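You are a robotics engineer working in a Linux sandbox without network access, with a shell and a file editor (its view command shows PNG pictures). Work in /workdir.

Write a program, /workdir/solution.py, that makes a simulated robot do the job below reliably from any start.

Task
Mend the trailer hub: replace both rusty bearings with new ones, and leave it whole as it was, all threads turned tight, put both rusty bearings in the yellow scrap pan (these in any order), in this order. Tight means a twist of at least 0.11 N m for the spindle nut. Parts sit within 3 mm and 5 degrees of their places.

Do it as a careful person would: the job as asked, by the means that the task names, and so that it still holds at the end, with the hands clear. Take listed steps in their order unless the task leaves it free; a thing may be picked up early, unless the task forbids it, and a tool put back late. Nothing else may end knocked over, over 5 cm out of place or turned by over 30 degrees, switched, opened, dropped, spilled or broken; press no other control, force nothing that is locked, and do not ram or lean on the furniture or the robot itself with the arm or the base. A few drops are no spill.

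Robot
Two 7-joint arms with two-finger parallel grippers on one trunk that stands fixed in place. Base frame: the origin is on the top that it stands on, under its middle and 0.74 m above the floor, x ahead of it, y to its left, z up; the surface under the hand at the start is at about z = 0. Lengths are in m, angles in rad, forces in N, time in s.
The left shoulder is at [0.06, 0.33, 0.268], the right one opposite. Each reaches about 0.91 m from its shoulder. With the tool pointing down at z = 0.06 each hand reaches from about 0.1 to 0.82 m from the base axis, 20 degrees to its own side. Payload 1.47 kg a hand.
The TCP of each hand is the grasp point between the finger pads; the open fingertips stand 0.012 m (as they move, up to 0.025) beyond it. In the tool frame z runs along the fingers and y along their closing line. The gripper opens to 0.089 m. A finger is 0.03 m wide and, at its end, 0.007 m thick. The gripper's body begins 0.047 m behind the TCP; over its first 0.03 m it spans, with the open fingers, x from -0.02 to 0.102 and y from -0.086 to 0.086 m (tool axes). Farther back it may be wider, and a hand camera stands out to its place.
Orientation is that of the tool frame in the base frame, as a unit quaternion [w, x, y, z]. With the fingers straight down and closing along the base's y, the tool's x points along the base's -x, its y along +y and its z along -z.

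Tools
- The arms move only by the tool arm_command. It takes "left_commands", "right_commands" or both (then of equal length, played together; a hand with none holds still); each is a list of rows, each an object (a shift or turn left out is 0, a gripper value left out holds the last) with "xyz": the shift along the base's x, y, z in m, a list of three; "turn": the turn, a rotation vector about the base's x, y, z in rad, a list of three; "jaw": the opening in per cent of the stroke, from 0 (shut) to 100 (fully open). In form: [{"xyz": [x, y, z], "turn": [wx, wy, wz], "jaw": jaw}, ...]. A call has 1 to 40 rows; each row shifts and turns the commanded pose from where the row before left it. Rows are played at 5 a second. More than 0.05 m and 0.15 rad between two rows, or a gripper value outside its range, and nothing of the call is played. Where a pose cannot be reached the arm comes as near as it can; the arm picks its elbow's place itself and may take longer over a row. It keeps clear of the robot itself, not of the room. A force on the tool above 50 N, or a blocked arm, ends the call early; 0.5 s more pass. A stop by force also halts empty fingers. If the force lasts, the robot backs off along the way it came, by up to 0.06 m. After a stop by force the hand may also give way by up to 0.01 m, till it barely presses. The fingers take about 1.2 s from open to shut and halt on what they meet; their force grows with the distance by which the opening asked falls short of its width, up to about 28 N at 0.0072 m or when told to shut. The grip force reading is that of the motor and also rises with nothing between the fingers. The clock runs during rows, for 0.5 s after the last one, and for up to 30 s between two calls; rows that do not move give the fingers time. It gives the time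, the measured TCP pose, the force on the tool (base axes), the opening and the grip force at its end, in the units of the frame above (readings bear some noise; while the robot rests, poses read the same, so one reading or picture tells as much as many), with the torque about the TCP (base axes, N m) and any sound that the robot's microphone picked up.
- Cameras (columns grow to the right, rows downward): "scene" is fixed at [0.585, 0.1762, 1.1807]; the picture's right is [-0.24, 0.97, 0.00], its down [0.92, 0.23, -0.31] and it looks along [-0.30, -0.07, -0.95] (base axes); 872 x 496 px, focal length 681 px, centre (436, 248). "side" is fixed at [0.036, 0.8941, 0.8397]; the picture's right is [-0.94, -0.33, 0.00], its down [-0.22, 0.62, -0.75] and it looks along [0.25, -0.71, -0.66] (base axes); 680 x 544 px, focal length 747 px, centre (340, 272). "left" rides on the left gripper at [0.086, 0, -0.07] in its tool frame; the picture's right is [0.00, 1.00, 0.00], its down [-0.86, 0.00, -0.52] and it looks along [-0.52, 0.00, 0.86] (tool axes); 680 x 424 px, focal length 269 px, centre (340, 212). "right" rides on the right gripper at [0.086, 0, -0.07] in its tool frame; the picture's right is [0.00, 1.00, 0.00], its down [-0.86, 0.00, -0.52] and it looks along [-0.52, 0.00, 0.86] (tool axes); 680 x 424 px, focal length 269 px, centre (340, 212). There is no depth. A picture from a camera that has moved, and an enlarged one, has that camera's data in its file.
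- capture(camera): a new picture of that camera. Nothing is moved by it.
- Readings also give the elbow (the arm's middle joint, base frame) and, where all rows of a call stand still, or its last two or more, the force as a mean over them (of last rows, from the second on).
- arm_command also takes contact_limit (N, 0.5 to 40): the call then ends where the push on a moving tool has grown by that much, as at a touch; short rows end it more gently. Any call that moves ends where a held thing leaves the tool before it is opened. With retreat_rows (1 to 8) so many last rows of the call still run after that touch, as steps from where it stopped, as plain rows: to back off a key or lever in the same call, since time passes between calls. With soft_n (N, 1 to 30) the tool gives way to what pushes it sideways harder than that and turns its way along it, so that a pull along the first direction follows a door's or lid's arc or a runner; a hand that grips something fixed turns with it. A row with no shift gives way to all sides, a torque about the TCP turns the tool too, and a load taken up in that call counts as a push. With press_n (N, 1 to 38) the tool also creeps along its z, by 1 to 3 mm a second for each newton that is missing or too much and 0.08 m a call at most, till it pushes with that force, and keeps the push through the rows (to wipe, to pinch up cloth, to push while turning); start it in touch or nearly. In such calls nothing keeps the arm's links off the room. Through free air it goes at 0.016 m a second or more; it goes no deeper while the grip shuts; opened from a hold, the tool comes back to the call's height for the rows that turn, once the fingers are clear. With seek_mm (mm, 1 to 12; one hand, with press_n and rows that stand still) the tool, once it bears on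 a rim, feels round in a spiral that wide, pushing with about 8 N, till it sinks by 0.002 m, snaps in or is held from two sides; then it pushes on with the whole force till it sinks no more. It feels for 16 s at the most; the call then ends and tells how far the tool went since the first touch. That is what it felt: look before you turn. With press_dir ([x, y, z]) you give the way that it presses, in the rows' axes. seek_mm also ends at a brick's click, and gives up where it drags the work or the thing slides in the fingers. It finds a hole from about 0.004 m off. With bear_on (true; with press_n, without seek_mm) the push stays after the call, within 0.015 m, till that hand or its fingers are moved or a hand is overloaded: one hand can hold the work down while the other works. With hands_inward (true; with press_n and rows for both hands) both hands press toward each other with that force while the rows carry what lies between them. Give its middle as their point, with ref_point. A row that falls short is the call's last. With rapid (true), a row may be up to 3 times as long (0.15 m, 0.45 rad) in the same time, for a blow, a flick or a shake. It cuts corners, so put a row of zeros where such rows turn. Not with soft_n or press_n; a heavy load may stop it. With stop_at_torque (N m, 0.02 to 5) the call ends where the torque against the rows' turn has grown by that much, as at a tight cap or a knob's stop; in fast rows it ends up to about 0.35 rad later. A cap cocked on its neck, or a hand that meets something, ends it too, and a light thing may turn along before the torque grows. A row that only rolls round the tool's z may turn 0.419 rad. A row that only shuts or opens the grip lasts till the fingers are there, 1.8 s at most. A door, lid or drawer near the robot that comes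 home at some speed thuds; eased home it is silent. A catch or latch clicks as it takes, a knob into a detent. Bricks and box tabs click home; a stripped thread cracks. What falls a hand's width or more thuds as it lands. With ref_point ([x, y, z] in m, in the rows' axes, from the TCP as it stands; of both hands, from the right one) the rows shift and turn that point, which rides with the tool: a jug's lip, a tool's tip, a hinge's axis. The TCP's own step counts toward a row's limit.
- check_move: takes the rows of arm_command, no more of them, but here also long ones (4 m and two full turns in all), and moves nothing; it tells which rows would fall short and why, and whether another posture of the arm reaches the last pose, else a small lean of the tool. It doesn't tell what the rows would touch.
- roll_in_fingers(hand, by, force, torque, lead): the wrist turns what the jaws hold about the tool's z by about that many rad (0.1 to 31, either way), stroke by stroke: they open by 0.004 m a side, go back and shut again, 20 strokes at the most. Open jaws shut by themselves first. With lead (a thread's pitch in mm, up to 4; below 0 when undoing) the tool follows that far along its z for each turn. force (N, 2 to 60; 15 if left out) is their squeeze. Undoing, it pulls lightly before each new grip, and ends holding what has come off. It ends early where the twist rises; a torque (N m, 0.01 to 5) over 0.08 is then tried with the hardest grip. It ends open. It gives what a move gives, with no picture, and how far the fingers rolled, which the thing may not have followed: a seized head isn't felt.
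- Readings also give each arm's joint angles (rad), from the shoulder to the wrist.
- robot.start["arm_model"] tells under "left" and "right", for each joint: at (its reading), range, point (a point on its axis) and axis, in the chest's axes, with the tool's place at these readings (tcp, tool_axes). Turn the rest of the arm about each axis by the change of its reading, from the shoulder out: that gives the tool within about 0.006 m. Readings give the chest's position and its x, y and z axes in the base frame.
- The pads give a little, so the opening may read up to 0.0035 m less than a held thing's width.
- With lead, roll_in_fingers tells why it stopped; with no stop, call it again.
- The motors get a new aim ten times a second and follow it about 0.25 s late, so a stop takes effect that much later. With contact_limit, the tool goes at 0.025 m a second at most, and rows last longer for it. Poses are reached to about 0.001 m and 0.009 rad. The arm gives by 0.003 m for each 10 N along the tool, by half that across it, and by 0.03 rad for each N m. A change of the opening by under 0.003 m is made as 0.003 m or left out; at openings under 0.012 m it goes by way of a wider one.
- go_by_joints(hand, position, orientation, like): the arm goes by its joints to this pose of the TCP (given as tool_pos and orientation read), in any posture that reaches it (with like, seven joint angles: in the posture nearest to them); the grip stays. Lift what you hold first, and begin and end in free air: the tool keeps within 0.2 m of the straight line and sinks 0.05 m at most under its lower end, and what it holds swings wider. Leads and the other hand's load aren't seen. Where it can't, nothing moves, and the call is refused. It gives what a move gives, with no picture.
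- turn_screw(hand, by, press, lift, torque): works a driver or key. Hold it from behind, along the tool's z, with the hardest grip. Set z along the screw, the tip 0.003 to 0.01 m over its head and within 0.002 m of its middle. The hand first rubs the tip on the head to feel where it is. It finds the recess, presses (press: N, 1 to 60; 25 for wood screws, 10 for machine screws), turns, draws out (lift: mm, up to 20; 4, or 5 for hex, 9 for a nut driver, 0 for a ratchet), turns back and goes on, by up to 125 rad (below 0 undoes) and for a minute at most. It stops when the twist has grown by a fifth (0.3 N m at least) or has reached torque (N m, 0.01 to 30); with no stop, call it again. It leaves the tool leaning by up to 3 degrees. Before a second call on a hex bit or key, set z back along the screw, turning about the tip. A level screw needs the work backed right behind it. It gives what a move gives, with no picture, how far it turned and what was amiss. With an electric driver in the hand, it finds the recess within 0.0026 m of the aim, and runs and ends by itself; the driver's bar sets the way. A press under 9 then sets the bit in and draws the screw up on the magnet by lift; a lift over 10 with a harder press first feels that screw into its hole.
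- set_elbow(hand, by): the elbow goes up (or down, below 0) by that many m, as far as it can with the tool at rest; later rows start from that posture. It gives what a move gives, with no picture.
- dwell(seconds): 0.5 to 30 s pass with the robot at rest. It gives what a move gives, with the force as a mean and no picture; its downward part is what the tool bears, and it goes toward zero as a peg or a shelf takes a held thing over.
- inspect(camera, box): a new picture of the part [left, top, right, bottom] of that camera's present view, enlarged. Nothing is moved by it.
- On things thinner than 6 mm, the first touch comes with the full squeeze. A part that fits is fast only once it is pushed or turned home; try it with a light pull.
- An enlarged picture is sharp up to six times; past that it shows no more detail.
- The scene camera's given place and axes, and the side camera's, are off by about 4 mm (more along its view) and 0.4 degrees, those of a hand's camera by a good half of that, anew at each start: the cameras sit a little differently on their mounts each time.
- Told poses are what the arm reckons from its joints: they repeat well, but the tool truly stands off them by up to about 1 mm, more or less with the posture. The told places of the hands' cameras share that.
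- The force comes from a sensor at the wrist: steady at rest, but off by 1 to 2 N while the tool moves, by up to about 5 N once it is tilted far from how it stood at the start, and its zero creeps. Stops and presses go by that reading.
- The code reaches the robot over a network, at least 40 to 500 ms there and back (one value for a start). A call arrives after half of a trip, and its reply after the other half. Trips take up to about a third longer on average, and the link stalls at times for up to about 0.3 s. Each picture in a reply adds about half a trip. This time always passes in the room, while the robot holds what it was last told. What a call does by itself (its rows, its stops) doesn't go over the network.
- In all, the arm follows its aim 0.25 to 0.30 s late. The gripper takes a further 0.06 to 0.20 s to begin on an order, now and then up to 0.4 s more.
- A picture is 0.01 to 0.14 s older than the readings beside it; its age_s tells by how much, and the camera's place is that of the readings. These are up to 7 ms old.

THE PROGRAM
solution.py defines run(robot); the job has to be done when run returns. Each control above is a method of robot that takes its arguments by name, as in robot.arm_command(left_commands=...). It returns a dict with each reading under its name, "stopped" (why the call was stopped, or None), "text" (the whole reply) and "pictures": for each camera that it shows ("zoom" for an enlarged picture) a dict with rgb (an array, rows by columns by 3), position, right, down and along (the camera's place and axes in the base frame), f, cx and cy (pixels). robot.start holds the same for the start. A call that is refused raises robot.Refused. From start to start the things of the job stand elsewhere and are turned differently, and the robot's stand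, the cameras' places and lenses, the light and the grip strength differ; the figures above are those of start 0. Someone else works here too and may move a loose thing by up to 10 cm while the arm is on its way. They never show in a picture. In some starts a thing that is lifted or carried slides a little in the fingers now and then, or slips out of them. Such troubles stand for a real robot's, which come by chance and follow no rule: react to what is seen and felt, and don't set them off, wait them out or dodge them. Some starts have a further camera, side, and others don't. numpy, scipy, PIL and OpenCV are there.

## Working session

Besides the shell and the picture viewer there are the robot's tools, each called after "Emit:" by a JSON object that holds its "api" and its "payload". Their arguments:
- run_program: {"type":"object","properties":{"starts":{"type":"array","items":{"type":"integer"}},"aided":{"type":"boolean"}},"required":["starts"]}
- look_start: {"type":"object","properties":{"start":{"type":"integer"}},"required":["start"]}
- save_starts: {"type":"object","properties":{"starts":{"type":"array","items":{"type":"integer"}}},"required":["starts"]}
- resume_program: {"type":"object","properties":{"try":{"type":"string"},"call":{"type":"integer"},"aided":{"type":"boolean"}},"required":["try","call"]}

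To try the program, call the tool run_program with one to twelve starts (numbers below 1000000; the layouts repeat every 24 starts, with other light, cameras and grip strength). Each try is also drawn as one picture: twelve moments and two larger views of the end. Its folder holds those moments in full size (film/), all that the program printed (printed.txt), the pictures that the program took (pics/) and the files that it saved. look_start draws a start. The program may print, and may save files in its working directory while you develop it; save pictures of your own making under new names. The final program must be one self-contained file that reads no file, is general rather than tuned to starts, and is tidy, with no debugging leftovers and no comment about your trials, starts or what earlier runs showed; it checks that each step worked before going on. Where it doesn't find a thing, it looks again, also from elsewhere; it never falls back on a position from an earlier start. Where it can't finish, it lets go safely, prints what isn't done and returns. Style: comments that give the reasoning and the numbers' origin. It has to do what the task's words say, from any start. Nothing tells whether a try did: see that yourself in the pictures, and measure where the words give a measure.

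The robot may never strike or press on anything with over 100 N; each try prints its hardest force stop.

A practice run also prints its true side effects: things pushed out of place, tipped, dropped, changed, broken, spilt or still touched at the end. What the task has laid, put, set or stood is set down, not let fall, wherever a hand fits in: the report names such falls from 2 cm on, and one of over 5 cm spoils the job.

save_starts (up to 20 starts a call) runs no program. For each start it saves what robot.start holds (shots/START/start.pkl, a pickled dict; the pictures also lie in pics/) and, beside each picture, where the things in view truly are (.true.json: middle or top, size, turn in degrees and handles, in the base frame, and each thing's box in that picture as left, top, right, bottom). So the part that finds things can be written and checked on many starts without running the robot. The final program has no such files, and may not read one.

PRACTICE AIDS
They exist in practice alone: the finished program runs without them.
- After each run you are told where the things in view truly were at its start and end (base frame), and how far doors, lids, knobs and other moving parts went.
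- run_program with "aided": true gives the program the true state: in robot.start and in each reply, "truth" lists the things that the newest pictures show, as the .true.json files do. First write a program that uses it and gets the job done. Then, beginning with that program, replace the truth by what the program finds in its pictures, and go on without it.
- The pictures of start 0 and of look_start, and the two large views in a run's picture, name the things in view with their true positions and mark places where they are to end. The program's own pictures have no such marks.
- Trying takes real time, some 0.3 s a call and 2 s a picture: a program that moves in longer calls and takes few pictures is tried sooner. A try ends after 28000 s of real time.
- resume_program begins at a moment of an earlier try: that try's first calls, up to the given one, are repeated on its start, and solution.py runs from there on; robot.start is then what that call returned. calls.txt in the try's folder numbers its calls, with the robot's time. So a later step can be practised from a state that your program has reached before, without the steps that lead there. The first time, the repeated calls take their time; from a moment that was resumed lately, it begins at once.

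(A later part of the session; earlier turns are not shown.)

```bash
cd /workdir; cat dev/p8_job.py
```

```text
# ---------------------------------------------------------------- handling parts

class Handler(Surveyor):
    """Picks parts up and puts them down."""

    def any_grips(self, part):
        """Options for gripping a loose part: best a deep grip from which it can be stood upright on the table."""
        options = []
        corners = np.array([(x, 0, tip_reach(part.width)) for x in (-15 * MM, 15 * MM)])
        outline = thinned(part.shape.surface, 600)
        for lean, along, back in itertools.product((0, -0.6, -0.4, 0.4, 0.6, 0.78), (0, -6, 6, -11, 11, -20, 20),
                                                   (12, 9, 6, 3, 1.3, -3, -8)):
            for tool in part.grips(part.pose, lean, along, back):
                hold = tool.inverse() @ part.pose
                if part.bite(hold) > 3.5 * MM:
                    final_lean, tilt = part.uprighting(hold)
                    up = tool_axes(0, final_lean)[2]
                    drop = max((hold.to_world(outline) @ up).min() - (corners @ up).min() + 1 * MM, 0)
                    options.append((3 * tilt + 0.08 * (12 - back) + 0.04 * abs(along) + 300 * drop, tool))
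        return options

    def room_test(self, part, margin=4 * MM):
        """A test of whether the hand has room to come in around a part, with a margin beside and up to 1 mm under it.

        The wrist joint stands out towards the trunk, so it can meet the stand but not the leaflet.
        """
        bench = self.bench
        own = [SPINDLE, *bench.stack] if part in bench.stack else []   # the grips on the spindle fit by design
        around, near = bench.relief(margin, part, *own), bench.relief(margin, part, LEAFLET, *own)
        clouds = [(around, hand_points(part.width)), (near, WRIST)]
        clouds += [(around, hand_points(part.opening) - back * UP) for back in (0, 0.012, 0.03)]
        return lambda tool: all(relief.gap(tool.to_world(cloud)) > min(margin, 1 * MM) for relief, cloud in clouds)

    def hovering(self, tool, part):
        """A pose drawn back until the hand is 8 mm above a part: along the fingers, or along the spindle."""
        top, way = part.pose.to_world(part.shape.surface)[:, 2].max(), UP if part in self.bench.stack else tool.axis
        return tool.moved(way / way[2] * (top + 8 * MM - tool.to_world(hand_points(part.opening))[:, 2].min()))

    def slides_over(self, tool, part):
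        """Whether the hand comes in around a part and shuts with nothing but its pads touching it."""
        def gap(width, places):
            return part.shape.distance(part.pose.to_local(hand_points(width) @ tool.R.T + places[:, None])).min()

        way = np.linspace(tool.p, self.hovering(tool, part).p, 8)
        return gap(part.width + 5 * MM, way[:1]) > 0 and gap(part.opening, way) > 1 * MM

    def take(self, part, arms, options, margin=4 * MM):
        """Grip a part in the best of the ways given, and tell by which arm; None if there is no room or reach."""
        def failed(tool):
            return sum(np.linalg.norm(tool.p - miss.p) / 0.02 + np.linalg.norm(tool.R[:, 1] - miss.R[:, 1]) < 0.6
                       for miss in part.misses)

        has_room = self.room_test(part, margin)
        choice = self.choose(arms, [(cost + 2 * failed(tool), tool) for cost, tool in options],
                             lambda tool: has_room(tool) and self.slides_over(tool, part))
        if choice is None:
            return None
        arm, tool = choice
        hold = tool.inverse() @ part.pose
        part.misses.append(tool)
        self.go(arm, self.hovering(tool, part).raised(15 * MM))
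        arm.set_jaws(part.opening)
        if part in self.bench.loose:
            self.confirm(arm, part)
            tool = part.pose @ hold.inverse()
        self.come_to(arm, self.hovering(tool, part))
        if arm.shift(tool.p - arm.pose.p, 3 * MM, contact_limit=6):
            arm.shift(self.hovering(tool, part).p - arm.pose.p, 5 * MM)
            raise Trouble(f"the fingers met something beside the {part.name}")
        self.shut_on(arm, part)
        if part in self.bench.loose:
            self.bench.forget(part)
        return arm

    def pick_up(self, part, margins):
        """Grip a loose part as it lies, with either hand, and with the widest of some margins (mm) that allows it."""
        options = self.any_grips(part)
        return next(filter(None, (self.take(part, self.arms, options, margin * MM) for margin in margins)), None)

    def come_to(self, arm, goal):
        """The last few centimetres to a pose, guarded."""
        if arm.play(rows_through([arm.pose, goal], 5 * MM) + STILL, contact_limit=8):
            raise Trouble(f"the {arm.name} hand met something")
        arm.settle(goal)

    def shut_on(self, arm, part):
        """Shut the fingers, and let the hand follow if the part is not quite between them."""
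        arm.zero = arm.rest()
        arm.set_jaws(0)
        arm.rest()
        # The pads give by up to 3.5 mm, and the nut is 4.6 mm wider over its corners.
        if not -4.5 * MM < arm.width - part.width < 5 * MM:
            arm.set_jaws(part.opening)
            raise Trouble(f"the fingers did not shut on the {part.name}")
        arm.ease(arm.zero, (1, 1, 0))
        arm.held, arm.hold = part, arm.pose.inverse() @ part.pose
        arm.hold.p[1] = 0

    def let_go(self, arm):
        """Open the fingers around a part that stands, and draw the hand up off it."""
        part, arm.held = arm.held, None
        part.fallen = False
        arm.set_jaws(part.opening)
        rise = self.hovering(arm.pose, part).p[2] + 15 * MM - arm.pose.p[2]
        if arm.shift(rise * UP, 5 * MM, contact_limit=8):
            raise Trouble(f"the fingers catch on the {part.name}")

    def set_down(self, arm, places, wanted=lambda pose: True):
        """Stand the held part on the best of some places (cost, point) by touch, and see that it stays there."""
        part = arm.held
        lean, tilt = part.uprighting(arm.hold)
        lowest = (arm.cloud() @ tool_axes(0, lean)[2]).min()
        options = []
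        for (cost, point), yaw in itertools.product(places, heading(arm.pose) + np.arange(12) * np.pi / 6):
            R = tool_axes(yaw, lean)
            tool = Pose(np.r_[(point - R @ arm.hold.p)[:2], point[2] - lowest], R)
            way = np.linalg.norm(tool.p - arm.pose.p) + 0.1 * abs(wrap(yaw - heading(arm.pose)))
            options.append((cost + way, tool))

        def standing(tool):
            load = tool @ arm.hold
            return level_pose(np.r_[load.p[:2], tool.p[2] + lowest - part.shape.foot], part.right_way_up(load).yaw)

        has_room = self.room_test(part)
        choice = self.choose([arm], options, lambda tool: has_room(tool.raised(1.1 * MM)) and wanted(standing(tool)))
        if choice is None:
            raise Trouble(f"there is no room to put the {part.name} down")
        tool = choice[1]
        self.bench.shunned.append((standing(tool).p, 0.02))    # if this goes wrong, something unknown may lie there
        self.go(arm, tool.raised(15 * MM))
        zero = arm.rest()
        # A part that comes down on its edge turns in the fingers, and so lets them sink farther.
        if not arm.sink(tool.p[2] - 10 * MM - tilt * part.shape.radius, zero) or arm.pose.p[2] > tool.p[2] + 12 * MM:
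            raise Trouble(f"the {part.name} does not come to stand where it should")
        arm.ease(zero + 1.5 * UP)
        standing_pose = standing(Pose(np.r_[arm.pose.p[:2], tool.p[2]], arm.pose.R))
        self.bench.found(part, standing_pose if tilt < 0.1 else arm.load, self.bench.loose)
        self.let_go(arm)
        if tilt < 0.1:
            self.confirm(arm, part)
        else:
            self.search(part)
        self.bench.shunned.pop()

    def next_taker(self, part):
        """Which arm will take a loose part next, and in which style."""
        return (self.nearest_arm(self.bench.fixtures[PAN].p), (0, 0, 6)) if part.rusty else (self.fitter, part.grip)

    def parking_places(self, part):
        """Places as (cost, point), best where the next taker reaches them easily.

        The hub body needs much room, so its place is kept free while it is still on the spindle.
        """
        taker = self.next_taker(part)[0]
        reserved = [(point, HUB.radius) for hub in self.bench.stack if hub.shape is HUB and hub is not part
                    for _, point in self.parking_places(hub)[:1]]
        places = [(cost + taker.strain(Pose(point, tool_axes(taker.unwound(point))))
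                   + np.linalg.norm(point - self.bench.stand.p), point)
                  for cost, point in self.bench.parking_places(part, reserved)]
        return sorted(places, key=lambda place: place[0])

    def lay_aside(self, arm):
        """Park the held part where its next taker gets at it."""
        part = arm.held
        (taker, style), has_room = self.next_taker(part), self.room_test(part)
        self.set_down(arm, self.parking_places(part), lambda pose: any(
            taker.strain(tool) < 2 and has_room(tool) for tool in part.grips(pose, *style)))

    def make_room(self, part):
        """Move the nearest part that a hand gets at away from one that no hand gets at."""
        def distance(other):
            return np.linalg.norm((other.pose.p - part.pose.p)[:2]) - other.shape.radius

        for other in sorted(self.bench.loose, key=distance):
            helper = other is not part and distance(other) < 0.09 and self.pick_up(other, (4, 2))
            if helper:
                self.bench.shunned.append((part.pose.p, 0.07))
                self.lay_aside(helper)
                return
        self.bench.lose(part)    # so that it is measured anew
        raise Trouble(f"no hand gets at the {part.name}")

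    def fetch(self, part):
        """Get a loose part into its next taker's hand; one that lies askew or out of reach is first parked anew."""
        arm, style = self.next_taker(part)
        for _ in range(5):
            easy = [(0, tool) for tool in part.grips(part.pose, *style) if arm.strain(tool) < 2.5]
            if part.pose.tilt < 0.01 and self.take(part, [arm], easy):
                return
            helper = self.pick_up(part, (4, 2, 0))
            if helper:
                self.lay_aside(helper)
            else:
                self.make_room(part)
        raise Trouble(f"the {part.name} does not come to lie flat")

    def check_hold(self, arm):
        """Measure how the part sits in the fingers: it can slide along the pads, but stays midway between them."""
        part, pose = arm.held, arm.load
        view = arm.look(pose.p, 2.4 * part.shape.radius + 0.012)
        slides, aside = np.arange(-10, 11) * MM, np.arange(-2, 3) * MM
        shifts = np.array(list(itertools.product(slides, aside, slides))) @ arm.pose.R.T
        pose = pose.moved(shifts[np.argmax(scan(view, part.shape, pose, shifts, 0.6 * MM))])
        pose = fit([view], part.shape, pose, part.spread(2 * MM, 2 * MM, 0), windows=(1.2, 0.8, 0.4, 0.2), axes=pose.R)
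        score = match([view], part.shape, pose)
        log("HOLD", part.name, ((arm.pose.inverse() @ pose).p - arm.hold.p) * 1000, round(score, 2), "tilt", round(turn_of(fit([view], part.shape, pose, part.spread(2 * MM, 2 * MM, 0.1), windows=(.8, .4, .2), axes=pose.R).R @ pose.R.T) @ arm.pose.R[:, 1], 3), "at", pose.p * 1000)  #DBG
        spy(self.robot, arm.name)  #DBG
        if score < 0.25:
            raise Trouble(f"the {part.name} has turned in the fingers")
        arm.hold = arm.pose.inverse() @ pose


# ---------------------------------------------------------------- the job

PITCH = 2 * MM / (2 * np.pi)    # the nut's travel per radian
TRIES = 8                       # for each step of the job


class Mechanic(Handler):
    """Strips the hub, builds it up with the new bearings, and scraps the old ones."""

    def __init__(self, robot):
        super().__init__(robot)
        self.old_stack = hub_parts("rusty")
        self.new_stack = [new if new.shape is BEARING else old for old, new in zip(self.old_stack, hub_parts("new"))]
        self.rusty = [part for part in self.old_stack if part.rusty]

    def steps(self):
        """The job in its order, as (what is to be done, how)."""
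        yield "finding the hub, the board and the pan", lambda: self.survey(self.old_stack)
        for part in self.new_stack:
            if part.shape is BEARING:
                yield f"finding the {part.name}", functools.partial(self.search, part)
        yield "noting how the table looks", self.remember
        for part in reversed(self.old_stack):
            yield f"taking the {part.name} off", functools.partial(self.strip, part)
        for part in self.new_stack:
            yield f"fitting the {part.name}", functools.partial(self.mount, part)
        for part in self.rusty:
            yield f"putting the {part.name} in the pan", functools.partial(self.scrap, part)
        yield "a last look at the pan, with the hands drawn back", self.finish

    def take_on_spindle(self, part):
        if not self.take(part, [self.fitter], [(0, tool) for tool in part.grips(part.pose, *part.grip)]):
            raise Trouble(f"the hand does not get at the {part.name}")

    def clear_stand(self):
        """Park what has fallen onto the stand, as far as a hand gets at it for now."""
        for part in filter(self.bench.on_stand, list(self.bench.loose)):
            helper = self.pick_up(part, (4, 2))
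            if helper:
                self.lay_aside(helper)

    def strip(self, part):
        """See to it that a part is off the spindle and parked."""
        bench = self.bench
        if part not in bench.loose:
            self.locate_stand(part)
        self.round_up()
        if part in bench.stack:
            self.take_off(self.fitter, part)
        self.clear_stand()

    def take_off(self, arm, part):
        self.take_on_spindle(part)
        if part.shape is CAP:
            self.pull_cap(arm)
        if part.shape is NUT:
            self.unscrew(arm)
        self.lift_off(arm)
        if part.shape is CAP:
            # The told poses err by up to 1 mm as the wrist rolls, and so does the calibration. What the fingers
            # hold is truly midway between them, which sets the camera right along their closing line.
            self.check_hold(arm)
            arm.mount.error[0] -= arm.hold.p[1]
            arm.hold.p[1] = 0
        self.lay_aside(arm)

    def lift_off(self, arm):
        """Draw the held part straight up off the spindle, giving way sideways where it rubs."""
        part, start = arm.held, arm.pose.p[2]
        for _ in range(5):
            # The limit leaves room for the heaviest part's weight, the hub body's 4 N.
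            if not arm.shift((SPINDLE.top + 8 * MM - part.shape.foot - arm.load.p[2]) * UP, 4 * MM, contact_limit=10):
                self.bench.forget(part)
                return
            arm.rest()
            arm.ease(arm.zero, (1, 1, 0))
        arm.sink(start, arm.zero)
        raise Trouble(f"the {part.name} sticks on the spindle")

    def pull_cap(self, arm):
        """Pull in short steps, so that the force grows by some 4 N at a time, until the cap gives."""
        start = arm.pose.p[2]
        for _ in range(16):
            pull = (arm.zero - arm.probe(-1.5 * MM))[2]
            log("PULL", round(pull, 1), round((arm.pose.p[2] - start) * 1000, 1))  #DBG
            if pull < 3 and arm.pose.p[2] - start > 4 * MM:
                return
            if pull > 44:
                break
        raise Trouble("the dust cap does not come off")

    def regrip_nut(self, arm, nut, winding, firmly):
        """Take the nut's flats anew with the last joint near an angle, firmly or with 1.5 mm of play like a spanner.

        A firm grip that is 1 mm off the axis drags the stand as it turns, so the free run is made with play.
        """
        def line_up():
            tool = min(nut.grips(nut.pose, *nut.grip), key=lambda tool: abs(arm.winding(tool) - winding))
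            arm.play(roll_rows(arm.winding(tool) - arm.winding(arm.pose), 0.35) + STILL)
            arm.settle(tool)

        arm.held = None
        arm.set_jaws(nut.opening)
        line_up()
        if firmly:
            self.measure_stand(arm.look(nut.pose.p, 0.07))
            line_up()
            self.shut_on(arm, nut)
        else:
            arm.set_jaws(nut.width + 1.5 * MM)

    def turn_nut(self, arm, nut, angle, step, limit):
        """Turn the nut, above 0 to undo it, following its thread; tell whether a torque over the limit stopped it."""
        before = arm.winding(arm.pose)
        stopped = arm.play(roll_rows(angle, step, PITCH * angle) + STILL * 3, stop_at_torque=limit)
        turned = arm.winding(arm.pose) - before
        if arm.held:
            arm.ease(arm.zero, (1, 1, 0))
        else:
            turned -= np.clip(turned, -0.17, 0.17)   # the play lets the nut lag by some 10 degrees
        height = np.clip(nut.pose.p[2] + PITCH * turned, nut.seat, nut.seat + nut.lead_in)
        nut.pose = level_pose(np.r_[nut.pose.p[:2], height], nut.pose.yaw + turned)
        log("TURNED", round(turned, 2), round(height * 1000, 1), stopped, arm.force - arm.zero, arm.torque[2])  #DBG
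        return stopped

    def on_thread(self, arm):
        """Try the firmly held nut with a light pull: 3 mm make some 6 N on its thread, and else lift it."""
        pull = (arm.zero - arm.probe(-3 * MM))[2]
        log("ON THREAD?", pull)  #DBG
        if pull > 2.5:
            arm.ease(arm.zero)
        return pull > 2.5

    def unscrew(self, arm):
        """Break the held nut loose and run it up, until a light pull lifts it."""
        nut = arm.held
        if nut.pose.p[2] < nut.seat + 2 * MM and self.turn_nut(arm, nut, np.pi / 3, 0.1, 1.0):
            raise Trouble("the spindle nut does not break loose")
        # The thread is four turns long, which makes nine strokes.
        for _ in range(16):
            if nut.pose.p[2] > nut.seat + nut.lead_in - 0.3 * MM:
                if not arm.held:
                    self.regrip_nut(arm, nut, 0.0, firmly=True)
                if not self.on_thread(arm):
                    return
            self.regrip_nut(arm, nut, -np.pi / 2, firmly=False)
            self.turn_nut(arm, nut, np.pi, 0.25, 0.3)
        raise Trouble("the spindle nut does not come off its thread")

    def start_thread(self, arm, nut):
        """Turn the nut by a third of a turn, gripped firmly and lightly pressed, until it holds against a pull."""
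        for _ in range(5):
            for _ in range(2):
                self.turn_nut(arm, nut, -np.pi / 3, 0.1, 0.12)
            arm.ease(arm.zero)
            if self.on_thread(arm):
                return
            arm.sink(arm.pose.p[2] - 8 * MM, arm.zero)
            self.regrip_nut(arm, nut, np.pi / 3, firmly=True)
            arm.probe(1.5 * MM)
        raise Trouble("the spindle nut does not take its thread")

    def screw_on(self, arm):
        """Run the nut down with play, and turn it home slowly with a firm grip."""
        nut, firmly = arm.held, False
        if nut.pose.p[2] > nut.seat + nut.lead_in - 2 * MM:
            self.start_thread(arm, nut)
        for _ in range(30):
            self.regrip_nut(arm, nut, np.pi / 6 if firmly else np.pi / 2, firmly)
            if not firmly:
                firmly = self.turn_nut(arm, nut, -np.pi, 0.15, 0.08) or nut.pose.p[2] < nut.seat + 0.1 * MM
            elif self.turn_nut(arm, nut, -np.pi / 3, 0.025, 0.12) and self.tighten(arm, nut):
                return
            else:
                firmly = nut.pose.p[2] < nut.seat + 1.2 * MM
        raise Trouble("the spindle nut does not come tight")

    def tighten(self, arm, nut):
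        """Creep up to a twist of 0.2 N m, read at rest: safely over the 0.11 asked, and about what the nut had."""
        for _ in range(12):
            arm.play(roll_rows(-0.015, 0.02) + STILL * 3)
            log("TIGHTEN", arm.torque[2], arm.force - arm.zero, round(heading(arm.pose), 3))  #DBG
            if arm.torque[2] > 0.2:
                return True
        return False

    def press_cap(self, arm, cap):
        """Press the cap home with the shut fingertips, 5 N at a time, until it snaps. In a grip it slides at 15 N."""
        touch = cap.pose.p + (CAP.top + tip_reach(0)) * UP
        self.go(arm, Pose(touch + 15 * MM * UP, tool_axes(arm.unwound(touch))))
        arm.set_jaws(0)
        zero = arm.rest()
        arm.sink(touch[2] - 6 * MM, zero)
        for _ in range(20):
            log("PRESS", arm.force - zero, round((arm.pose.p[2] - tip_reach(0) - CAP.top - cap.seat) * 1000, 1), arm.snapped)  #DBG
            if arm.snapped or arm.force[2] - zero[2] > 44:    # at 50 N the robot stops
                break
            arm.play([{"xyz": [*((arm.force - zero) * arm.GIVE)[:2], -1.5 * MM]}] + STILL * 3)
        arm.shift(30 * MM * UP)
        arm.set_jaws(cap.opening)
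        if not arm.snapped:
            raise Trouble("the dust cap does not snap home")

    def put_on(self, arm):
        """Carry the held part over the spindle and line it up, the hub body turned as it was."""
        bench, part = self.bench, arm.held
        above = bench.stand.p + (SPINDLE.top + (7 if part.shape is CAP else 0) * MM - part.shape.foot) * UP
        turns = np.arange(0, 2 * np.pi - 0.01, np.pi / 2 if part.shape is HUB else np.pi / 12)
        yaws = (bench.fixtures[PLATE].yaw if part.shape is HUB else arm.load.yaw) + turns
        options = [(float(part.shape is HUB and by > 0), level_pose(above + 15 * MM * UP, yaw) @ arm.hold.inverse())
                   for by, yaw in zip(turns, yaws)]
        relief, cloud = bench.relief(4 * MM, SPINDLE, *bench.stack), arm.cloud()
        sinking = above[2] + 15 * MM - part.seat
        choice = self.choose([arm], options, lambda tool: relief.gap(tool.to_world(cloud)) > sinking)
        if choice is None:
            raise Trouble("the hand does not get over the spindle")
        self.go(*choice)
        self.check_hold(arm)
        if part.grip[0]:
            # A leaning wrist stands a little differently off its told pose, so the spindle is measured anew.
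            view, held = arm.look(bench.stand.p + 0.135 * UP, 0.085), [(part.shape, arm.load)]
            pose = fit([view], bench.assembly(), bench.stand, [1 * MM, 1 * MM, 0.3 * MM, 0.003, 0.003, 0], held)
            above[:2] = pose.to_world(0.14 * UP)[:2]
        self.come_to(arm, level_pose(above + 4 * MM * UP, arm.load.yaw) @ arm.hold.inverse())

    def insert(self, arm):
        """Let the held part down the spindle until it bears, which it has to do at its seat or its lead-in."""
        bench, part = self.bench, arm.held
        height, arm.zero = part.seat + part.lead_in, arm.rest()
        floor = arm.pose.p[2] - arm.load.p[2] + height - 4 * MM
        bears = arm.sink(floor, arm.zero)
        if bears and arm.load.p[2] > height + 1.5 * MM:
            # A bearing has to draw the hub onto the axis, which takes a firmer push; the grip holds some 15 N.
            log("FIRMER", part.name, round((arm.load.p[2] - part.seat) * 1000, 1))  #DBG
            bears = arm.sink(floor, arm.zero, 8)
        log("SANK", part.name, bears, round((arm.load.p[2] - part.seat) * 1000, 1))  #DBG
        if not bears or arm.load.p[2] > height + 1.5 * MM:
            self.lift_off(arm)
            raise Trouble(f"the {part.name} does not go down to its seat")
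        bench.found(part, level_pose(bench.stand.p + height * UP, arm.load.yaw), bench.stack)

    def mount(self, part):
        """See to it that a part is on its seat, screwed or pressed home if it needs that, and look at it there."""
        bench, arm = self.bench, self.fitter
        self.locate_stand(part)
        self.round_up()
        if part not in bench.stack:
            self.fetch(part)
            arm.snapped = False
            self.put_on(arm)
            self.insert(arm)
        elif part.shape is NUT:
            self.take_on_spindle(part)
        if part.shape is NUT:
            self.screw_on(arm)
        if arm.held:
            arm.ease(arm.zero + 1.5 * UP)
            self.let_go(arm)
        if part.shape is CAP:
            self.press_cap(arm, part)
        self.locate_stand(part)
        if part not in bench.stack or part.pose.p[2] > part.seat + 1.6 * MM:
            raise Trouble(f"the {part.name} does not show on its seat")

    def scrap(self, part):
        """See to it that a rusty bearing has been set down in the pan."""
        bench, arm = self.bench, self.next_taker(part)[0]
        self.round_up()
        if not self.sees_pan(arm):
            self.find_fixtures(PAN)
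            if not self.sees_pan(arm):
                raise Trouble("the pan is not where it seemed to be")
        if bench.in_pan(part):
            # One that has fallen in is taken out to be set down properly, unless it lies in too tight a corner.
            helper = part.fallen and self.pick_up(part, (4, 2))
            if not helper:
                self.look_at(part.pose.p, 0.1, [arm])
                self.confirm(arm, part)
                return
            self.lay_aside(helper)
        self.fetch(part)
        if not self.sees_pan(arm):
            raise Trouble("the pan has been moved")
        self.set_down(arm, bench.pan_places())

    def finish(self):
        """Look that both rusty bearings still lie in the pan, and draw the hands back."""
        self.review()
        for part in self.rusty:
            if not self.bench.in_pan(part):
                self.scrap(part)
        self.park(*self.arms)

    def recover(self, trouble):
        """Bring both hands to rest, open and empty, with whatever they held put down, and see what has moved."""
        bench = self.bench
        for arm in self.arms:
            part = arm.held
            if part is None:
                continue
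            if isinstance(trouble, Slipped):
                part.pose, part.fallen, arm.held = arm.load, True, None
                bench.lose(part)
                arm.set_jaws(part.opening)
                spy(self.robot, "scene")  #DBG
            elif part in bench.stack:
                self.let_go(arm)
            else:
                self.lay_aside(arm)
                self.search(part)
        self.review()

    def withdraw(self):
        """Leave off safely: park what a hand holds, or else lower it where it is, and draw the hands back."""
        with contextlib.suppress(Trouble, self.robot.Refused):
            self.recover(None)
        for arm in self.arms:
            with contextlib.suppress(Trouble, self.robot.Refused):
                if arm.held:
                    arm.sink(0.0, arm.rest())
                    self.let_go(arm)
            arm.held = None
            with contextlib.suppress(Trouble, self.robot.Refused):
                self.park(arm)

    def attempt(self, step):
        """Run a step, each of which starts from whatever state it finds, until it works; the last trouble is raised."""
        trouble = None
        for _ in range(TRIES):
            try:
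                if trouble:
                    self.recover(trouble)
                step()
                return
            except (Trouble, self.robot.Refused) as caught:
                trouble = caught
                print(f"Trouble: {trouble}.")
                log("TROUBLE", trouble)  #DBG
                spy(self.robot, "scene")  #DBG
        raise Stuck(trouble)


def run(robot):
    """Do the job step by step; where a step can't be done, leave off safely and tell what is left."""
    mechanic = Mechanic(robot)
    steps = list(mechanic.steps())
    for index, (name, step) in enumerate(steps):
        try:
            log("STEP", name)  #DBG
            mechanic.attempt(step)
            spy(robot, "scene")  #DBG
        except Stuck as reason:
            mechanic.withdraw()
            print(f"Giving up: {reason}.")
            print("Not done:", "; ".join(name for name, _ in steps[index:]))
            return
    print("The hub is mended and both rusty bearings are in the pan.")
```

```bash
cd /workdir; cat dev/p6_bench.py dev/p5_search.py dev/p3_parts.py; cat dev/tr.sh dev/dbg.py dev/drop3.py
```

```text
# ---------------------------------------------------------------- what stands where

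class Part:
    """A piece of the hub.

    width: across its gripped faces. seat: the height of its middle on the spindle. lead_in: how far above
    its seat it first bears, when it is put on. All in mm.
    grip: how the fingers hold it on the spindle, as grips takes it.
    period: the turn about its axis after which it looks the same, 0 if it is round.
    """

    def __init__(self, name, shape, width, seat, grip, lead_in=0, period=0.0, reversible=True):
        self.name, self.shape, self.grip, self.period, self.reversible = name, shape, grip, period, reversible
        self.width, self.seat, self.lead_in = width * MM, seat * MM, lead_in * MM
        self.opening, self.rusty = self.width + 15 * MM, name.startswith("rusty")
        self.pose = None
        self.misses = []    # the tool poses in which a hand has failed to get it since it was last found
        self.missed_at = None   # the place at which it has just failed to show
        self.fallen = False     # whether it last left the fingers by slipping

    @property
    def body(self):
        return self.shape, self.pose

    def spread(self, across, up, tilt):
        """How far a pose may be off, along and about the part's own axes, as fit takes it."""
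        return [across, across, up, tilt, tilt, 0.1 if self.period else 0]

    def right_way_up(self, pose):
        return pose @ Pose(R=turn([np.pi, 0, 0])) if self.reversible and pose.axis[2] < 0 else pose

    def closing_lines(self, pose):
        """The lines, up to 32 degrees off the level, along which the pads can shut on the part.

        They meet its sides, or the ends of a part that is as long as it is wide.
        """
        angles = np.arange(0, 2 * np.pi - 0.01, self.period or np.pi / 12)
        lines = [pose.R @ [-np.sin(angle), np.cos(angle), 0] for angle in angles]
        if abs(pose.axis[2]) < 0.995:
            lines += [unit(np.cross(side * UP, pose.axis)) for side in (-1, 1)]
        if abs(self.shape.top - self.shape.foot - self.width) < 3 * MM:
            lines += [pose.axis, -pose.axis]
        return [line for line in lines if abs(line[2]) < 0.53]

    def grips(self, pose, lean, along, back):
        """Tools around the part, whose middle is along mm beside that of the pads and back mm behind their tips."""
        downs = [(line, unit(line[2] * line - UP)) for line in self.closing_lines(pose)]
        axes = [np.column_stack([np.cross(line, down), line, down]) @ turn([0, lean, 0]) for line, down in downs]
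        return [Pose(pose.p - R @ [along * MM, 0, tip_reach(self.width) - back * MM], R) for R in axes]

    def bite(self, hold):
        """How far the part's wall reaches in between the pads."""
        _, low, high = max(self.shape.walls, key=lambda wall: wall[2] - wall[1])
        x, _, z = hold.to_world(np.linspace(low, high, 9)[:, None] * UP).T
        return np.minimum(15 * MM - np.abs(x), tip_reach(self.width) - z).max()

    def uprighting(self, hold):
        """The tool's lean that stands the held part up as far as the wrist allows, and the tilt that is left."""
        if abs(hold.axis[1]) > 0.7:    # held by its ends, it can only be laid somewhere with more room
            return 0.0, np.pi / 2
        lean = np.arctan2(hold.axis[0], -hold.axis[2])
        lean = 0.2 + wrap(lean - 0.2, np.pi if self.reversible else 2 * np.pi)
        return np.clip(lean, -0.4, 0.8), abs(lean - np.clip(lean, -0.4, 0.8))


def hub_parts(kind):
    """The hub's parts from the lowest up, with "rusty" or "new" bearings.

    The fingertips stop 1.5 mm or more above what the part sits on. The spindle stands too high over the inner
    bearing for the palm, so that one is held with the corners of the pads and the hand leant aside by 45 degrees.
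    """
    return [Part(f"{kind} inner bearing", BEARING, 41, 76, (0.78, -8, 3)),
            Part("spacer", SPACER, 32, 102, (0, 0, 3)),
            Part("hub body", HUB, 58.7, 100, (0, 0, 2), period=np.pi / 2, reversible=False),
            Part(f"{kind} outer bearing", BEARING, 41, 128, (0, 0, -1.5)),
            Part("washer", WASHER, 36, 140, (0, 0, 1.3)),
            Part("spindle nut", NUT, 30, 151, (0, 0, 5), lead_in=8, period=np.pi / 3),
            Part("dust cap", CAP, 58.7, 144, (0, 0, 10), lead_in=3, reversible=False)]


class Bench:
    """What the robot knows of the table."""

    def __init__(self):
        self.fixtures = {}    # the poses of PLATE, BOARD, PAN and LEAFLET; the spindle stands on the plate's middle
        self.stack = []       # the parts on the spindle, from the lowest up
        self.loose = []       # the parts that lie around
        self.lost = []        # the parts that have to be looked for; any other is in a hand
        self.shunned = []     # circles (point, radius) in which nothing is to be parked

    @property
    def stand(self):
        return Pose(self.fixtures[PLATE].p * [1, 1, 0])

    def move_stand(self, point):
        for pose in [self.fixtures[PLATE]] + [part.pose for part in self.stack]:
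            pose.p[:2] = point[:2]

    def move_pan(self, pose):
        for part in filter(self.in_pan, self.loose):
            part.pose = pose @ self.fixtures[PAN].inverse() @ part.pose
        self.fixtures[PAN] = pose

    def assembly(self):
        return Group([(SPINDLE, Pose())] + [(part.shape, self.stand.inverse() @ part.pose) for part in self.stack])

    def bodies(self, *without):
        """All (shape, pose) bodies, but for the parts and fixtures named."""
        spindle = [(SPINDLE, self.stand)] if PLATE in self.fixtures and SPINDLE not in without else []
        return (spindle + [(shape, pose) for shape, pose in self.fixtures.items() if shape not in without]
                + [part.body for part in self.stack + self.loose if part not in without])

    def relief(self, margin, *without):
        """The relief with a margin around everything, and up to 15 mm more around the leaflet, seen from afar only."""
        relief = Relief(self.bodies(LEAFLET, *without), margin)
        if LEAFLET in self.fixtures and LEAFLET not in without:
            leaflet = Relief([(LEAFLET, self.fixtures[LEAFLET])], margin + min(4 * margin, 15 * MM))
            relief.heights = np.maximum(relief.heights, leaflet.heights)
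        return relief

    def ground(self):
        """What a falling part can come to lie on."""
        return Relief(self.bodies(LEAFLET))

    def perches(self, part):
        """Where a falling part can stay on other things: on the spindle's tip, the cap's top and the hub's flange."""
        tops = {CAP: [CAP.top * UP], HUB: (HUB.seats @ turn(np.pi / 4 * UP)) + HUB.stud.foot * UP}
        return [self.stand.p + SPINDLE.top * UP] + [other.pose.to_world(point) + part.shape.top * UP
                                                    for other in self.stack + self.loose
                                                    for point in tops.get(other.shape, [])]

    def tallest(self):
        """How high any part may stand on the board, a lost one on its edge; the pan is lower."""
        return max([0.04] + [part.pose.p[2] + part.shape.top for part in self.loose]
                   + [MAT.high[2] + 2 * part.shape.radius for part in self.lost])

    def forget(self, part):
        for parts in (self.stack, self.loose, self.lost):
            if part in parts:
                parts.remove(part)

    def lose(self, part):
        self.forget(part)
        self.lost.append(part)

    def found(self, part, pose, among):
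        self.forget(part)
        part.pose, part.misses = pose, []
        among.append(part)

    def parking_places(self, part, reserved=()):
        """Places where a part stands level with room for the fingers, as (cost, point).

        The mat is best, being farthest from the board's edges; the bare table, well inside its rim, is the last resort.
        reserved: further circles to keep free.
        """
        footing = part.shape.profile[part.shape.profile[:, 1] == part.shape.foot, 0].max() + 6 * MM
        local = square_grid(0.6, 0.02)
        grounds = [MAT.covers(local, -footing), PLANK.covers(local, -footing - 8 * MM) & ~MAT.covers(local, footing),
                   ~PLANK.covers(local, part.shape.radius + 0.03)]
        local[:, 2] = np.select(grounds, [MAT.high[2], PLANK.high[2], 0])
        points = self.fixtures[BOARD].to_world(local)
        room = Relief(self.bodies(part, BOARD)).room(points)
        for point, radius in [*reserved, *self.shunned]:
            room = np.minimum(room, np.linalg.norm((points - point)[:, :2], axis=1) - radius)
        # An open finger takes 20 mm beside the part; the rest is to spare.
        costs = np.select(grounds, [0, 0.5, 2]) + 100 * np.maximum(0.03 + part.shape.radius - room, 0)
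        free = np.any(grounds, axis=0) & (box_distance(points[:, :2], *TABLE) < -0.17)
        return [(costs[i], points[i]) for i in np.flatnonzero(free & (room > part.shape.radius + 0.012))]

    def pan_places(self):
        """Free places along the pan as (cost, point). Those at its ends are best, which leaves room for two."""
        places = [(-20 * abs(y), self.fixtures[PAN].to_world([0, y, PAN_FLOOR.high[2]]))
                  for y in (-0.032, -0.024, -0.016, 0.016, 0.024, 0.032)]
        return [(cost, p) for cost, p in places if all(np.linalg.norm(p - part.pose.p) > 0.047 for part in self.loose)]

    def on_stand(self, part):
        return PLATE.covers(self.fixtures[PLATE].to_local(part.pose.p), part.shape.radius)

    def in_pan(self, part):
        return part in self.loose and PAN_FLOOR.covers(self.fixtures[PAN].to_local(part.pose.p))


# ---------------------------------------------------------------- searching

def find_fixture(views, shape, paint, painted, reach, yaws):
    """Find a thing that stands flat on the table by its colour, then by its outline; None if it does not show.

    painted: points of it, in its own frame, that have the colour. reach: how far their middle may be from a patch's.
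    """
    painted = thinned(painted, 200)
    middle, step = painted.mean(axis=0), reach / 12
    shifts = square_grid(reach, step)
    best, best_score = None, 0.25
    for view in views:
        for patch in view.patches(paint, middle[2], np.prod(np.ptp(painted[:, :2], axis=0)) / 6):
            tries = []
            for yaw in yaws:
                pose = level_pose(patch - turn(yaw * UP) @ middle, yaw)
                scores = scan(view, shape, pose, shifts, 0.7 * step)
                tries.append((scores.max(), pose.moved(shifts[np.argmax(scores)])))
            for _, pose in sorted(tries, key=lambda t: -t[0])[:2]:
                pose = fit([view], shape, pose, [step, step, 0, 0, 0, yaws[1] - yaws[0]], windows=(step / MM, 3, 1.5))
                score = match([view], shape, pose, slack=1.5 * MM) * view.share_of(paint, pose.to_world(painted))
                if score > best_score and on_table(pose.p):
                    best, best_score = pose, score
    return best


class Relief:
    """The height of whatever stands on the table, in cells of 2 mm."""

    CELL, CORNER, SIZE = 2 * MM, np.array([-0.3, -1.0]), np.array([650, 1000])

    def __init__(self, bodies, margin=0.0):
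        self.heights = np.zeros(self.SIZE, np.float32)
        for shape, pose in bodies:
            points = pose.to_world(shape.surface)
            np.maximum.at(self.heights, self.cells(points), points[:, 2].astype(np.float32))
        size = 2 * int(round(margin / self.CELL)) + 1
        self.heights = cv2.dilate(self.heights, cv2.getStructuringElement(cv2.MORPH_ELLIPSE, (size, size)))

    def cells(self, points):
        return tuple(np.clip(((points[:, :2] - self.CORNER) / self.CELL).astype(int), 0, self.SIZE - 1).T)

    def under(self, points):
        return self.heights[self.cells(points)]

    def room(self, points):
        """How far the points are, in the level, from anything that stands."""
        return self.CELL * cv2.distanceTransform(np.uint8(self.heights == 0), cv2.DIST_L2, 5)[self.cells(points)]

    def gap(self, points):
        """How far the points could sink before the first of them touches."""
        return float((points[:, 2] - self.under(points)).min())


def attitudes(part):
    """The ways in which a part may have come to lie: flat, on an edge or on its side, and upside down if that shows."""
    tilts = (0, 0.4, 0.8, 1.2, np.pi / 2) + (() if part.reversible else (2.2, 2.7, np.pi))
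    for tilt in tilts:
        headings = np.arange(0, 2 * np.pi, np.pi / 6) if 0 < tilt < np.pi else [0.0]
        spins = np.arange(0, part.period, np.pi / 12 if len(headings) == 1 else np.pi / 6) if part.period else [0.0]
        for heading_, spin in itertools.product(headings, spins):
            yield turn(heading_ * UP) @ turn([0, tilt, 0]) @ turn(spin * UP)


def sightings(view, part, middle, ground, others):
    """Where a picture of the table around a point may show a part, as (score, pose), the best first."""
    spots = middle * [1, 1, 0] + square_grid(0.18, 2.5 * MM)
    spots[:, 2] = ground.under(spots)
    spots = spots[view.shows(spots) & on_table(spots)]
    if not len(spots):
        return []
    # Most of the table is bare, so only the spots with most edges around them are tried.
    spots = spots[np.argsort(-view.cornered(spots + part.shape.top * UP, part.shape.radius, others))[:1500]]
    tries = []
    for tile in np.unique(np.floor(spots[:, :2] / 0.12), axis=0):
        near = spots[np.all(np.floor(spots[:, :2] / 0.12) == tile, axis=1)]
        for R in attitudes(part):
            pose = Pose(near.mean(axis=0) - (part.shape.surface @ R[2]).min() * UP, R)
            scores = scan(view, part.shape, pose, near - near.mean(axis=0), max(1.2 * MM, part.shape.radius / 20))
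            tries.append((scores.max(), pose.moved(near[np.argmax(scores)] - near.mean(axis=0))))
    found = []
    for _, pose in sorted(tries, key=lambda t: -t[0]):
        if len(found) < 8 and sum(np.linalg.norm(pose.p - other.p) < 0.02 for _, other in found) < 3:
            pose = fit([view], part.shape, pose, part.spread(3 * MM, 1 * MM, 0.2 if pose.tilt else 0.02),
                       windows=(2, 1.2, 0.7), axes=pose.R)
            found.append((match([view], part.shape, pose, slack=0.5 * MM), pose))
    found.sort(key=lambda t: -t[0])
    return [(score, pose) for rank, (score, pose) in enumerate(found)
            if all(np.linalg.norm(pose.p - better.p) > 0.015 for _, better in found[:rank])]


def newcomers(before, after, known, radius):
    """Points where a thing of about a radius has appeared between two pictures of the fixed camera.

    Shadows come and go with the parts, so only a change of hue or a brightening counts.
    """
    change = np.subtract(*[np.log(cv2.blur(view.rgb, (3, 3)).astype(np.float32) + 20) for view in (after, before)])
    change -= np.median(change, axis=(0, 1))
    brighter = change.mean(axis=2)
    changed = (np.linalg.norm(change - brighter[..., None], axis=2) > 0.12) | (brighter > 0.3)
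    changed = cv2.morphologyEx(np.uint8(changed & ~after.covered(known, 8)), cv2.MORPH_CLOSE, np.ones((5, 5)))
    _, _, stats, middles = cv2.connectedComponentsWithStats(changed)
    return [p for area, p in zip(stats[1:, 4], after.on_plane(middles[1:], 0.025))
            if on_table(p) and 0.1 < area / (np.pi * (radius * after.pixels_per_metre(p)) ** 2) < 4]


def loose_match(views, shape, pose, others):
    """The match of an outline that may give a little in each view: the told poses are off by 1 mm, each its own way."""
    nearest = [fit([view], shape, pose, [1 * MM] * 3 + [0.01] * 3, others, (1.2, 0.8, 0.4)) for view in views]
    return min(match([view], shape, near, others, 0.4 * MM) for view, near in zip(views, nearest))


def support(shape, pose, others):
    """How far a shape is from resting on the table or on other bodies; below 0 it is sunk into them."""
    points = pose.to_world(thinned(shape.surface, 1500))
    return min([points[:, 2].min()] + [other.distance(place.to_local(points)).min() for other, place in others])


def closest_match(views, part, point, others):
    """The pose near a point in which a part best matches some close views, as (score, pose)."""
    step = max(2.5 * MM, part.shape.radius / 12)
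    shifts = np.vstack([square_grid(10 * step, step) + z * UP for z in np.arange(-6, 7) * step])

    def scanned(R):
        scores = sum(scan(view, part.shape, Pose(point, R), shifts, 0.6 * step) for view in views)
        return scores.max(), Pose(point + shifts[np.argmax(scores)], R)

    def refined(pose):
        for windows in ((1.2 * step / MM, 2, 1.2), (1.2, 0.8)):
            pose = fit(views, part.shape, pose, part.spread(step, step, 0.2), others, windows, pose.R)
        # Heights are seen to some 2 mm. Beyond that, what floats or is sunk loses 0.06 of its score for each mm.
        doubt = 60 * max(abs(min(support(part.shape, pose, others), 6 * MM)) - 2 * MM, 0)
        return loose_match(views, part.shape, pose, others) - doubt, pose

    # At the scan's coarseness many attitudes look alike, so the best of every tilt is followed up too.
    found, tilts = [], []
    for rank, (_, pose) in enumerate(sorted(map(scanned, attitudes(part)), key=lambda t: -t[0])):
        if rank < 6 or round(pose.tilt, 1) not in tilts:
            tilts.append(round(pose.tilt, 1))
            found.append(refined(pose))
    best = max(found, key=lambda t: t[0])
    if part.reversible:
        return best
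    # The cap's outline is nearly the same end for end.
    return max(best, refined(scanned(best[1].R @ turn([np.pi, 0, 0]))[1]), key=lambda t: t[0])


def levelled(part, pose, ground):
    """A pose that is about flat on level ground, set exactly so; any other stays as it is."""
    end = np.sign(pose.axis[2])
    flat = Pose(pose.p, swing(pose.axis, end * UP) @ pose.R)
    outline = flat.to_world(part.shape.surface)
    under = ground.under(outline[outline[:, 2] < outline[:, 2].min() + 2.5 * MM])
    under = under[under < outline[:, 2].min() + 5 * MM]    # what is higher stands beside it
    if abs(pose.axis[2]) < np.cos(0.15) or not len(under) or np.ptp(under) > 0.5 * MM:
        return pose
    return flat.raised(under.mean() - outline[:, 2].min())


def seating(view, part, stand, others):
    """How a part best matches on the spindle, by its height in its lead-in and its turn, as (score, pose)."""
    heights = np.arange(0, part.lead_in + 0.1 * MM, 0.5 * MM)[:, None] * UP
    tries = []
    for spin in np.linspace(-0.5, 0.5, 31) * part.period if part.period else [0.0]:
        pose = level_pose(stand.p + part.seat * UP, part.pose.yaw + spin)
        scores = scan(view, part.shape, pose.moved(heights[-1]), heights - heights[-1], 0.5 * MM, others)
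        tries.append((scores.max(), pose.moved(heights[np.argmax(scores)])))
    pose = max(tries, key=lambda t: t[0])[1]
    # The stand may have slid a little, so the score is that of the outline pulled sideways onto the edges.
    near = fit([view], part.shape, pose, [0.5 * MM, 0.5 * MM, 0, 0, 0, 0], others, windows=(0.8, 0.4))
    return match([view], part.shape, near, others, 0.5 * MM), pose


# ---------------------------------------------------------------- the parts
# Sections in mm, measured in enlarged pictures of the parts; a loose part's origin is its middle.

def ring(half, marks=()):
    """A ring with two like faces, from the upper half of its section."""
    return Turned([(r, -z) for r, z in half[::-1]] + half, [(r, side * z) for r, z in marks for side in (-1, 1)])


BEARING = ring([(20.5, 8), (19.5, 9), (13.5, 9), (12.85, 8.1)], marks=[(15.4, 9), (16.4, 9)])
SPACER = ring([(16, 17), (13.5, 17), (12.85, 16.1)])
WASHER = ring([(18, 3), (10.8, 3), (10.3, 2.1)])
NUT = Nut(30, 15, 20)
CAP = Turned([(26.2, -25), (29.35, -25), (29.35, 19.5), (27.85, 23), (0, 25), (0, 15), (26.2, 15)])
HUB = Hub([(20.85, -27), (29.35, -27), (29.35, -23), (56, -23), (56, -15), (29.35, -15), (29.35, 19), (26, 19),
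           (26, 26), (25, 27), (21.8, 27), (20.85, 25.8), (20.85, 19), (16.7, 19), (16.7, -15), (20.85, -15)],
          stud=[(0, -15), (5, -15), (5, 2), (4, 3), (0, 3)], pitch_radius=45)
SPINDLE = Turned([(0, 25), (33.7, 25), (33.7, 31), (16, 31), (16, 67), (12.5, 67), (12.5, 132.5), (10, 137),
                  (10, 152.5), (8, 155), (0, 155)])

# The larger things have their origin on the table.
PLATE = Slab((-60, -80, 15), (60, 80, 25))
PLANK = Slab((-110, -340, -30), (110, 340, 15))    # reaching down into the table, as nothing gets under it
MAT = Slab((-100, -138, 15), (100, 130, 17))    # on the plank, with the stand beyond its +y edge
BOARD = Group([(PLANK, Pose()), (MAT, Pose())])
PAN_FLOOR = Slab((-50, -70, 0), (50, 70, 4))
PAN = Group([(PAN_FLOOR, Pose())]
            + [(wall, level_pose((0, 0, 0), yaw)) for yaw in (0, np.pi)
               for wall in (Slab((51, -75, 0), (55, 75, 28)), Slab((-55, 71, 0), (55, 75, 28)))])
# An A3 sheet on a prop that leans it back at 60 degrees.
LEAFLET = Group([(Slab((0, -210, -2), (297, 210, 0)), Pose([-0.06, 0, 0.008], turn([0, -np.pi / 3, 0])))])
#!/bin/bash
# tr.sh run  -> summary lines of trace
grep -v "^    t" runs/$1/trace.txt | sed 's/  */ /g; s/np.float64//g; s/\[ /[/g; s/ \]/]/g; s/\([0-9][0-9]\.[0-9]\)[0-9]\+/\1/g; s/\(0\.[0-9][0-9]\)[0-9]\+/\1/g' | cut -c1-${2:-170}


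import time as _time
np.set_printoptions(precision=3, suppress=True, linewidth=200)
_LOG=open('trace.txt','w'); _SEEN={}
def log(*a): print(*a,file=_LOG,flush=True)
_T0=_time.time()
def trace(arm, reply, rows, options):
    if reply['time']>_TMAX[0]: _TMAX[0]+=300; raise Stuck('time')
    extra=[l[:150] for l in reply['text'].split('\n') if not l.startswith(('left_','right_','time','chest','hardest press','stops so far','left joints','right joints'))]
    d=np.sum([r.get('xyz',[0,0,0]) for r in rows],0)*1000; w=np.sum([r.get('turn',[0,0,0]) for r in rows],0)
    log(f"    t{reply['time']:.0f}/{_time.time()-_T0:.0f} {arm.name[0]} n{len(rows)} d{np.round(d,1)} w{w[2]:.2f} {round(rows[0]['jaw']*.89,1) if 'jaw' in rows[0] else ''} {list(options.values()) or ''} -> {np.round(arm.pose.p*1000,1)} hd{heading(arm.pose):.2f} F{arm.force} T{arm.torque[2]} w{arm.width*1000:.1f} j{np.round(arm.joints,1)}", extra or '')
def spy(robot, cam, names=''):
    if 'truth' not in robot.start: return
    r=robot.capture(camera=cam); T=r.get('truth',[]); T=T['things'] if isinstance(T,dict) else T
    for t in T:
        k=(t['name'],tuple(t.get('centre',t.get('top'))),t.get('yaw'),t.get('tilt'))
        if k not in _SEEN and (not names or any(n in t['name'] for n in names.split())):
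            _SEEN[k]=1; log('      TRUTH',*k)

_TMAX=[4500]
_locate=Surveyor.locate_stand
def _locate2(self, part):
    _m=Surveyor.measure_stand; box=[]
    self.measure_stand=lambda v:(box.append(v),_m(self,v))
    try: _locate(self, part)
    finally: del self.measure_stand
    b=self.bench; view=box[0]
    if part in b.loose:
        s,pose=seating(view, part, b.stand, b.bodies())
        log("  ABSENT", part.name, round(s,2), round(shows_through(view,(part.shape,pose),b.assembly(),b.stand),2))
Surveyor.locate_stand=_locate2

_travel=Surveyor.travel; _DROPS=[0]; _RNG=[None]
def _travel2(self, arm, goal):
    if _RNG[0] is None: _RNG[0]=np.random.default_rng(int(self.scene.rgb.sum())%100000)
    rng=_RNG[0]; s=self.bench.stand.p if PLATE in self.bench.fixtures else np.zeros(3)
    if arm.held and _DROPS[0]<4 and np.linalg.norm(goal.p-arm.pose.p)>0.05 and rng.random()<0.3:
        part=arm.held
        leaving=np.linalg.norm((arm.load.p-s)[:2])<0.01; coming=np.linalg.norm(((goal@arm.hold).p-s)[:2])<0.01
        if leaving or coming:
            way=unit((goal.p-arm.pose.p)*[1,1,0]); r=rng.choice([rng.uniform(1,7),rng.uniform(7,20),rng.uniform(20,55)])*MM
            poses=self.route(arm, goal)
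            if leaving: arm.play(rows_through([arm.pose,poses[0],poses[0].moved(way*r)],15*MM)+STILL)
            else:
                _travel(self,arm,goal); arm.shift(-way*r)
            log("DROP", part.name, arm.load.p*1000, round(r*1000))
            arm.held=None
            with contextlib.suppress(Trouble):
                arm.set_jaws(part.opening); arm.shift(20*MM*UP); arm.shift(way*rng.uniform(0,45)*MM-20*MM*UP*0)
            arm.held=part; _DROPS[0]+=1
            raise Slipped("dropped on purpose")
    _travel(self, arm, goal)
Surveyor.travel=_travel2
```

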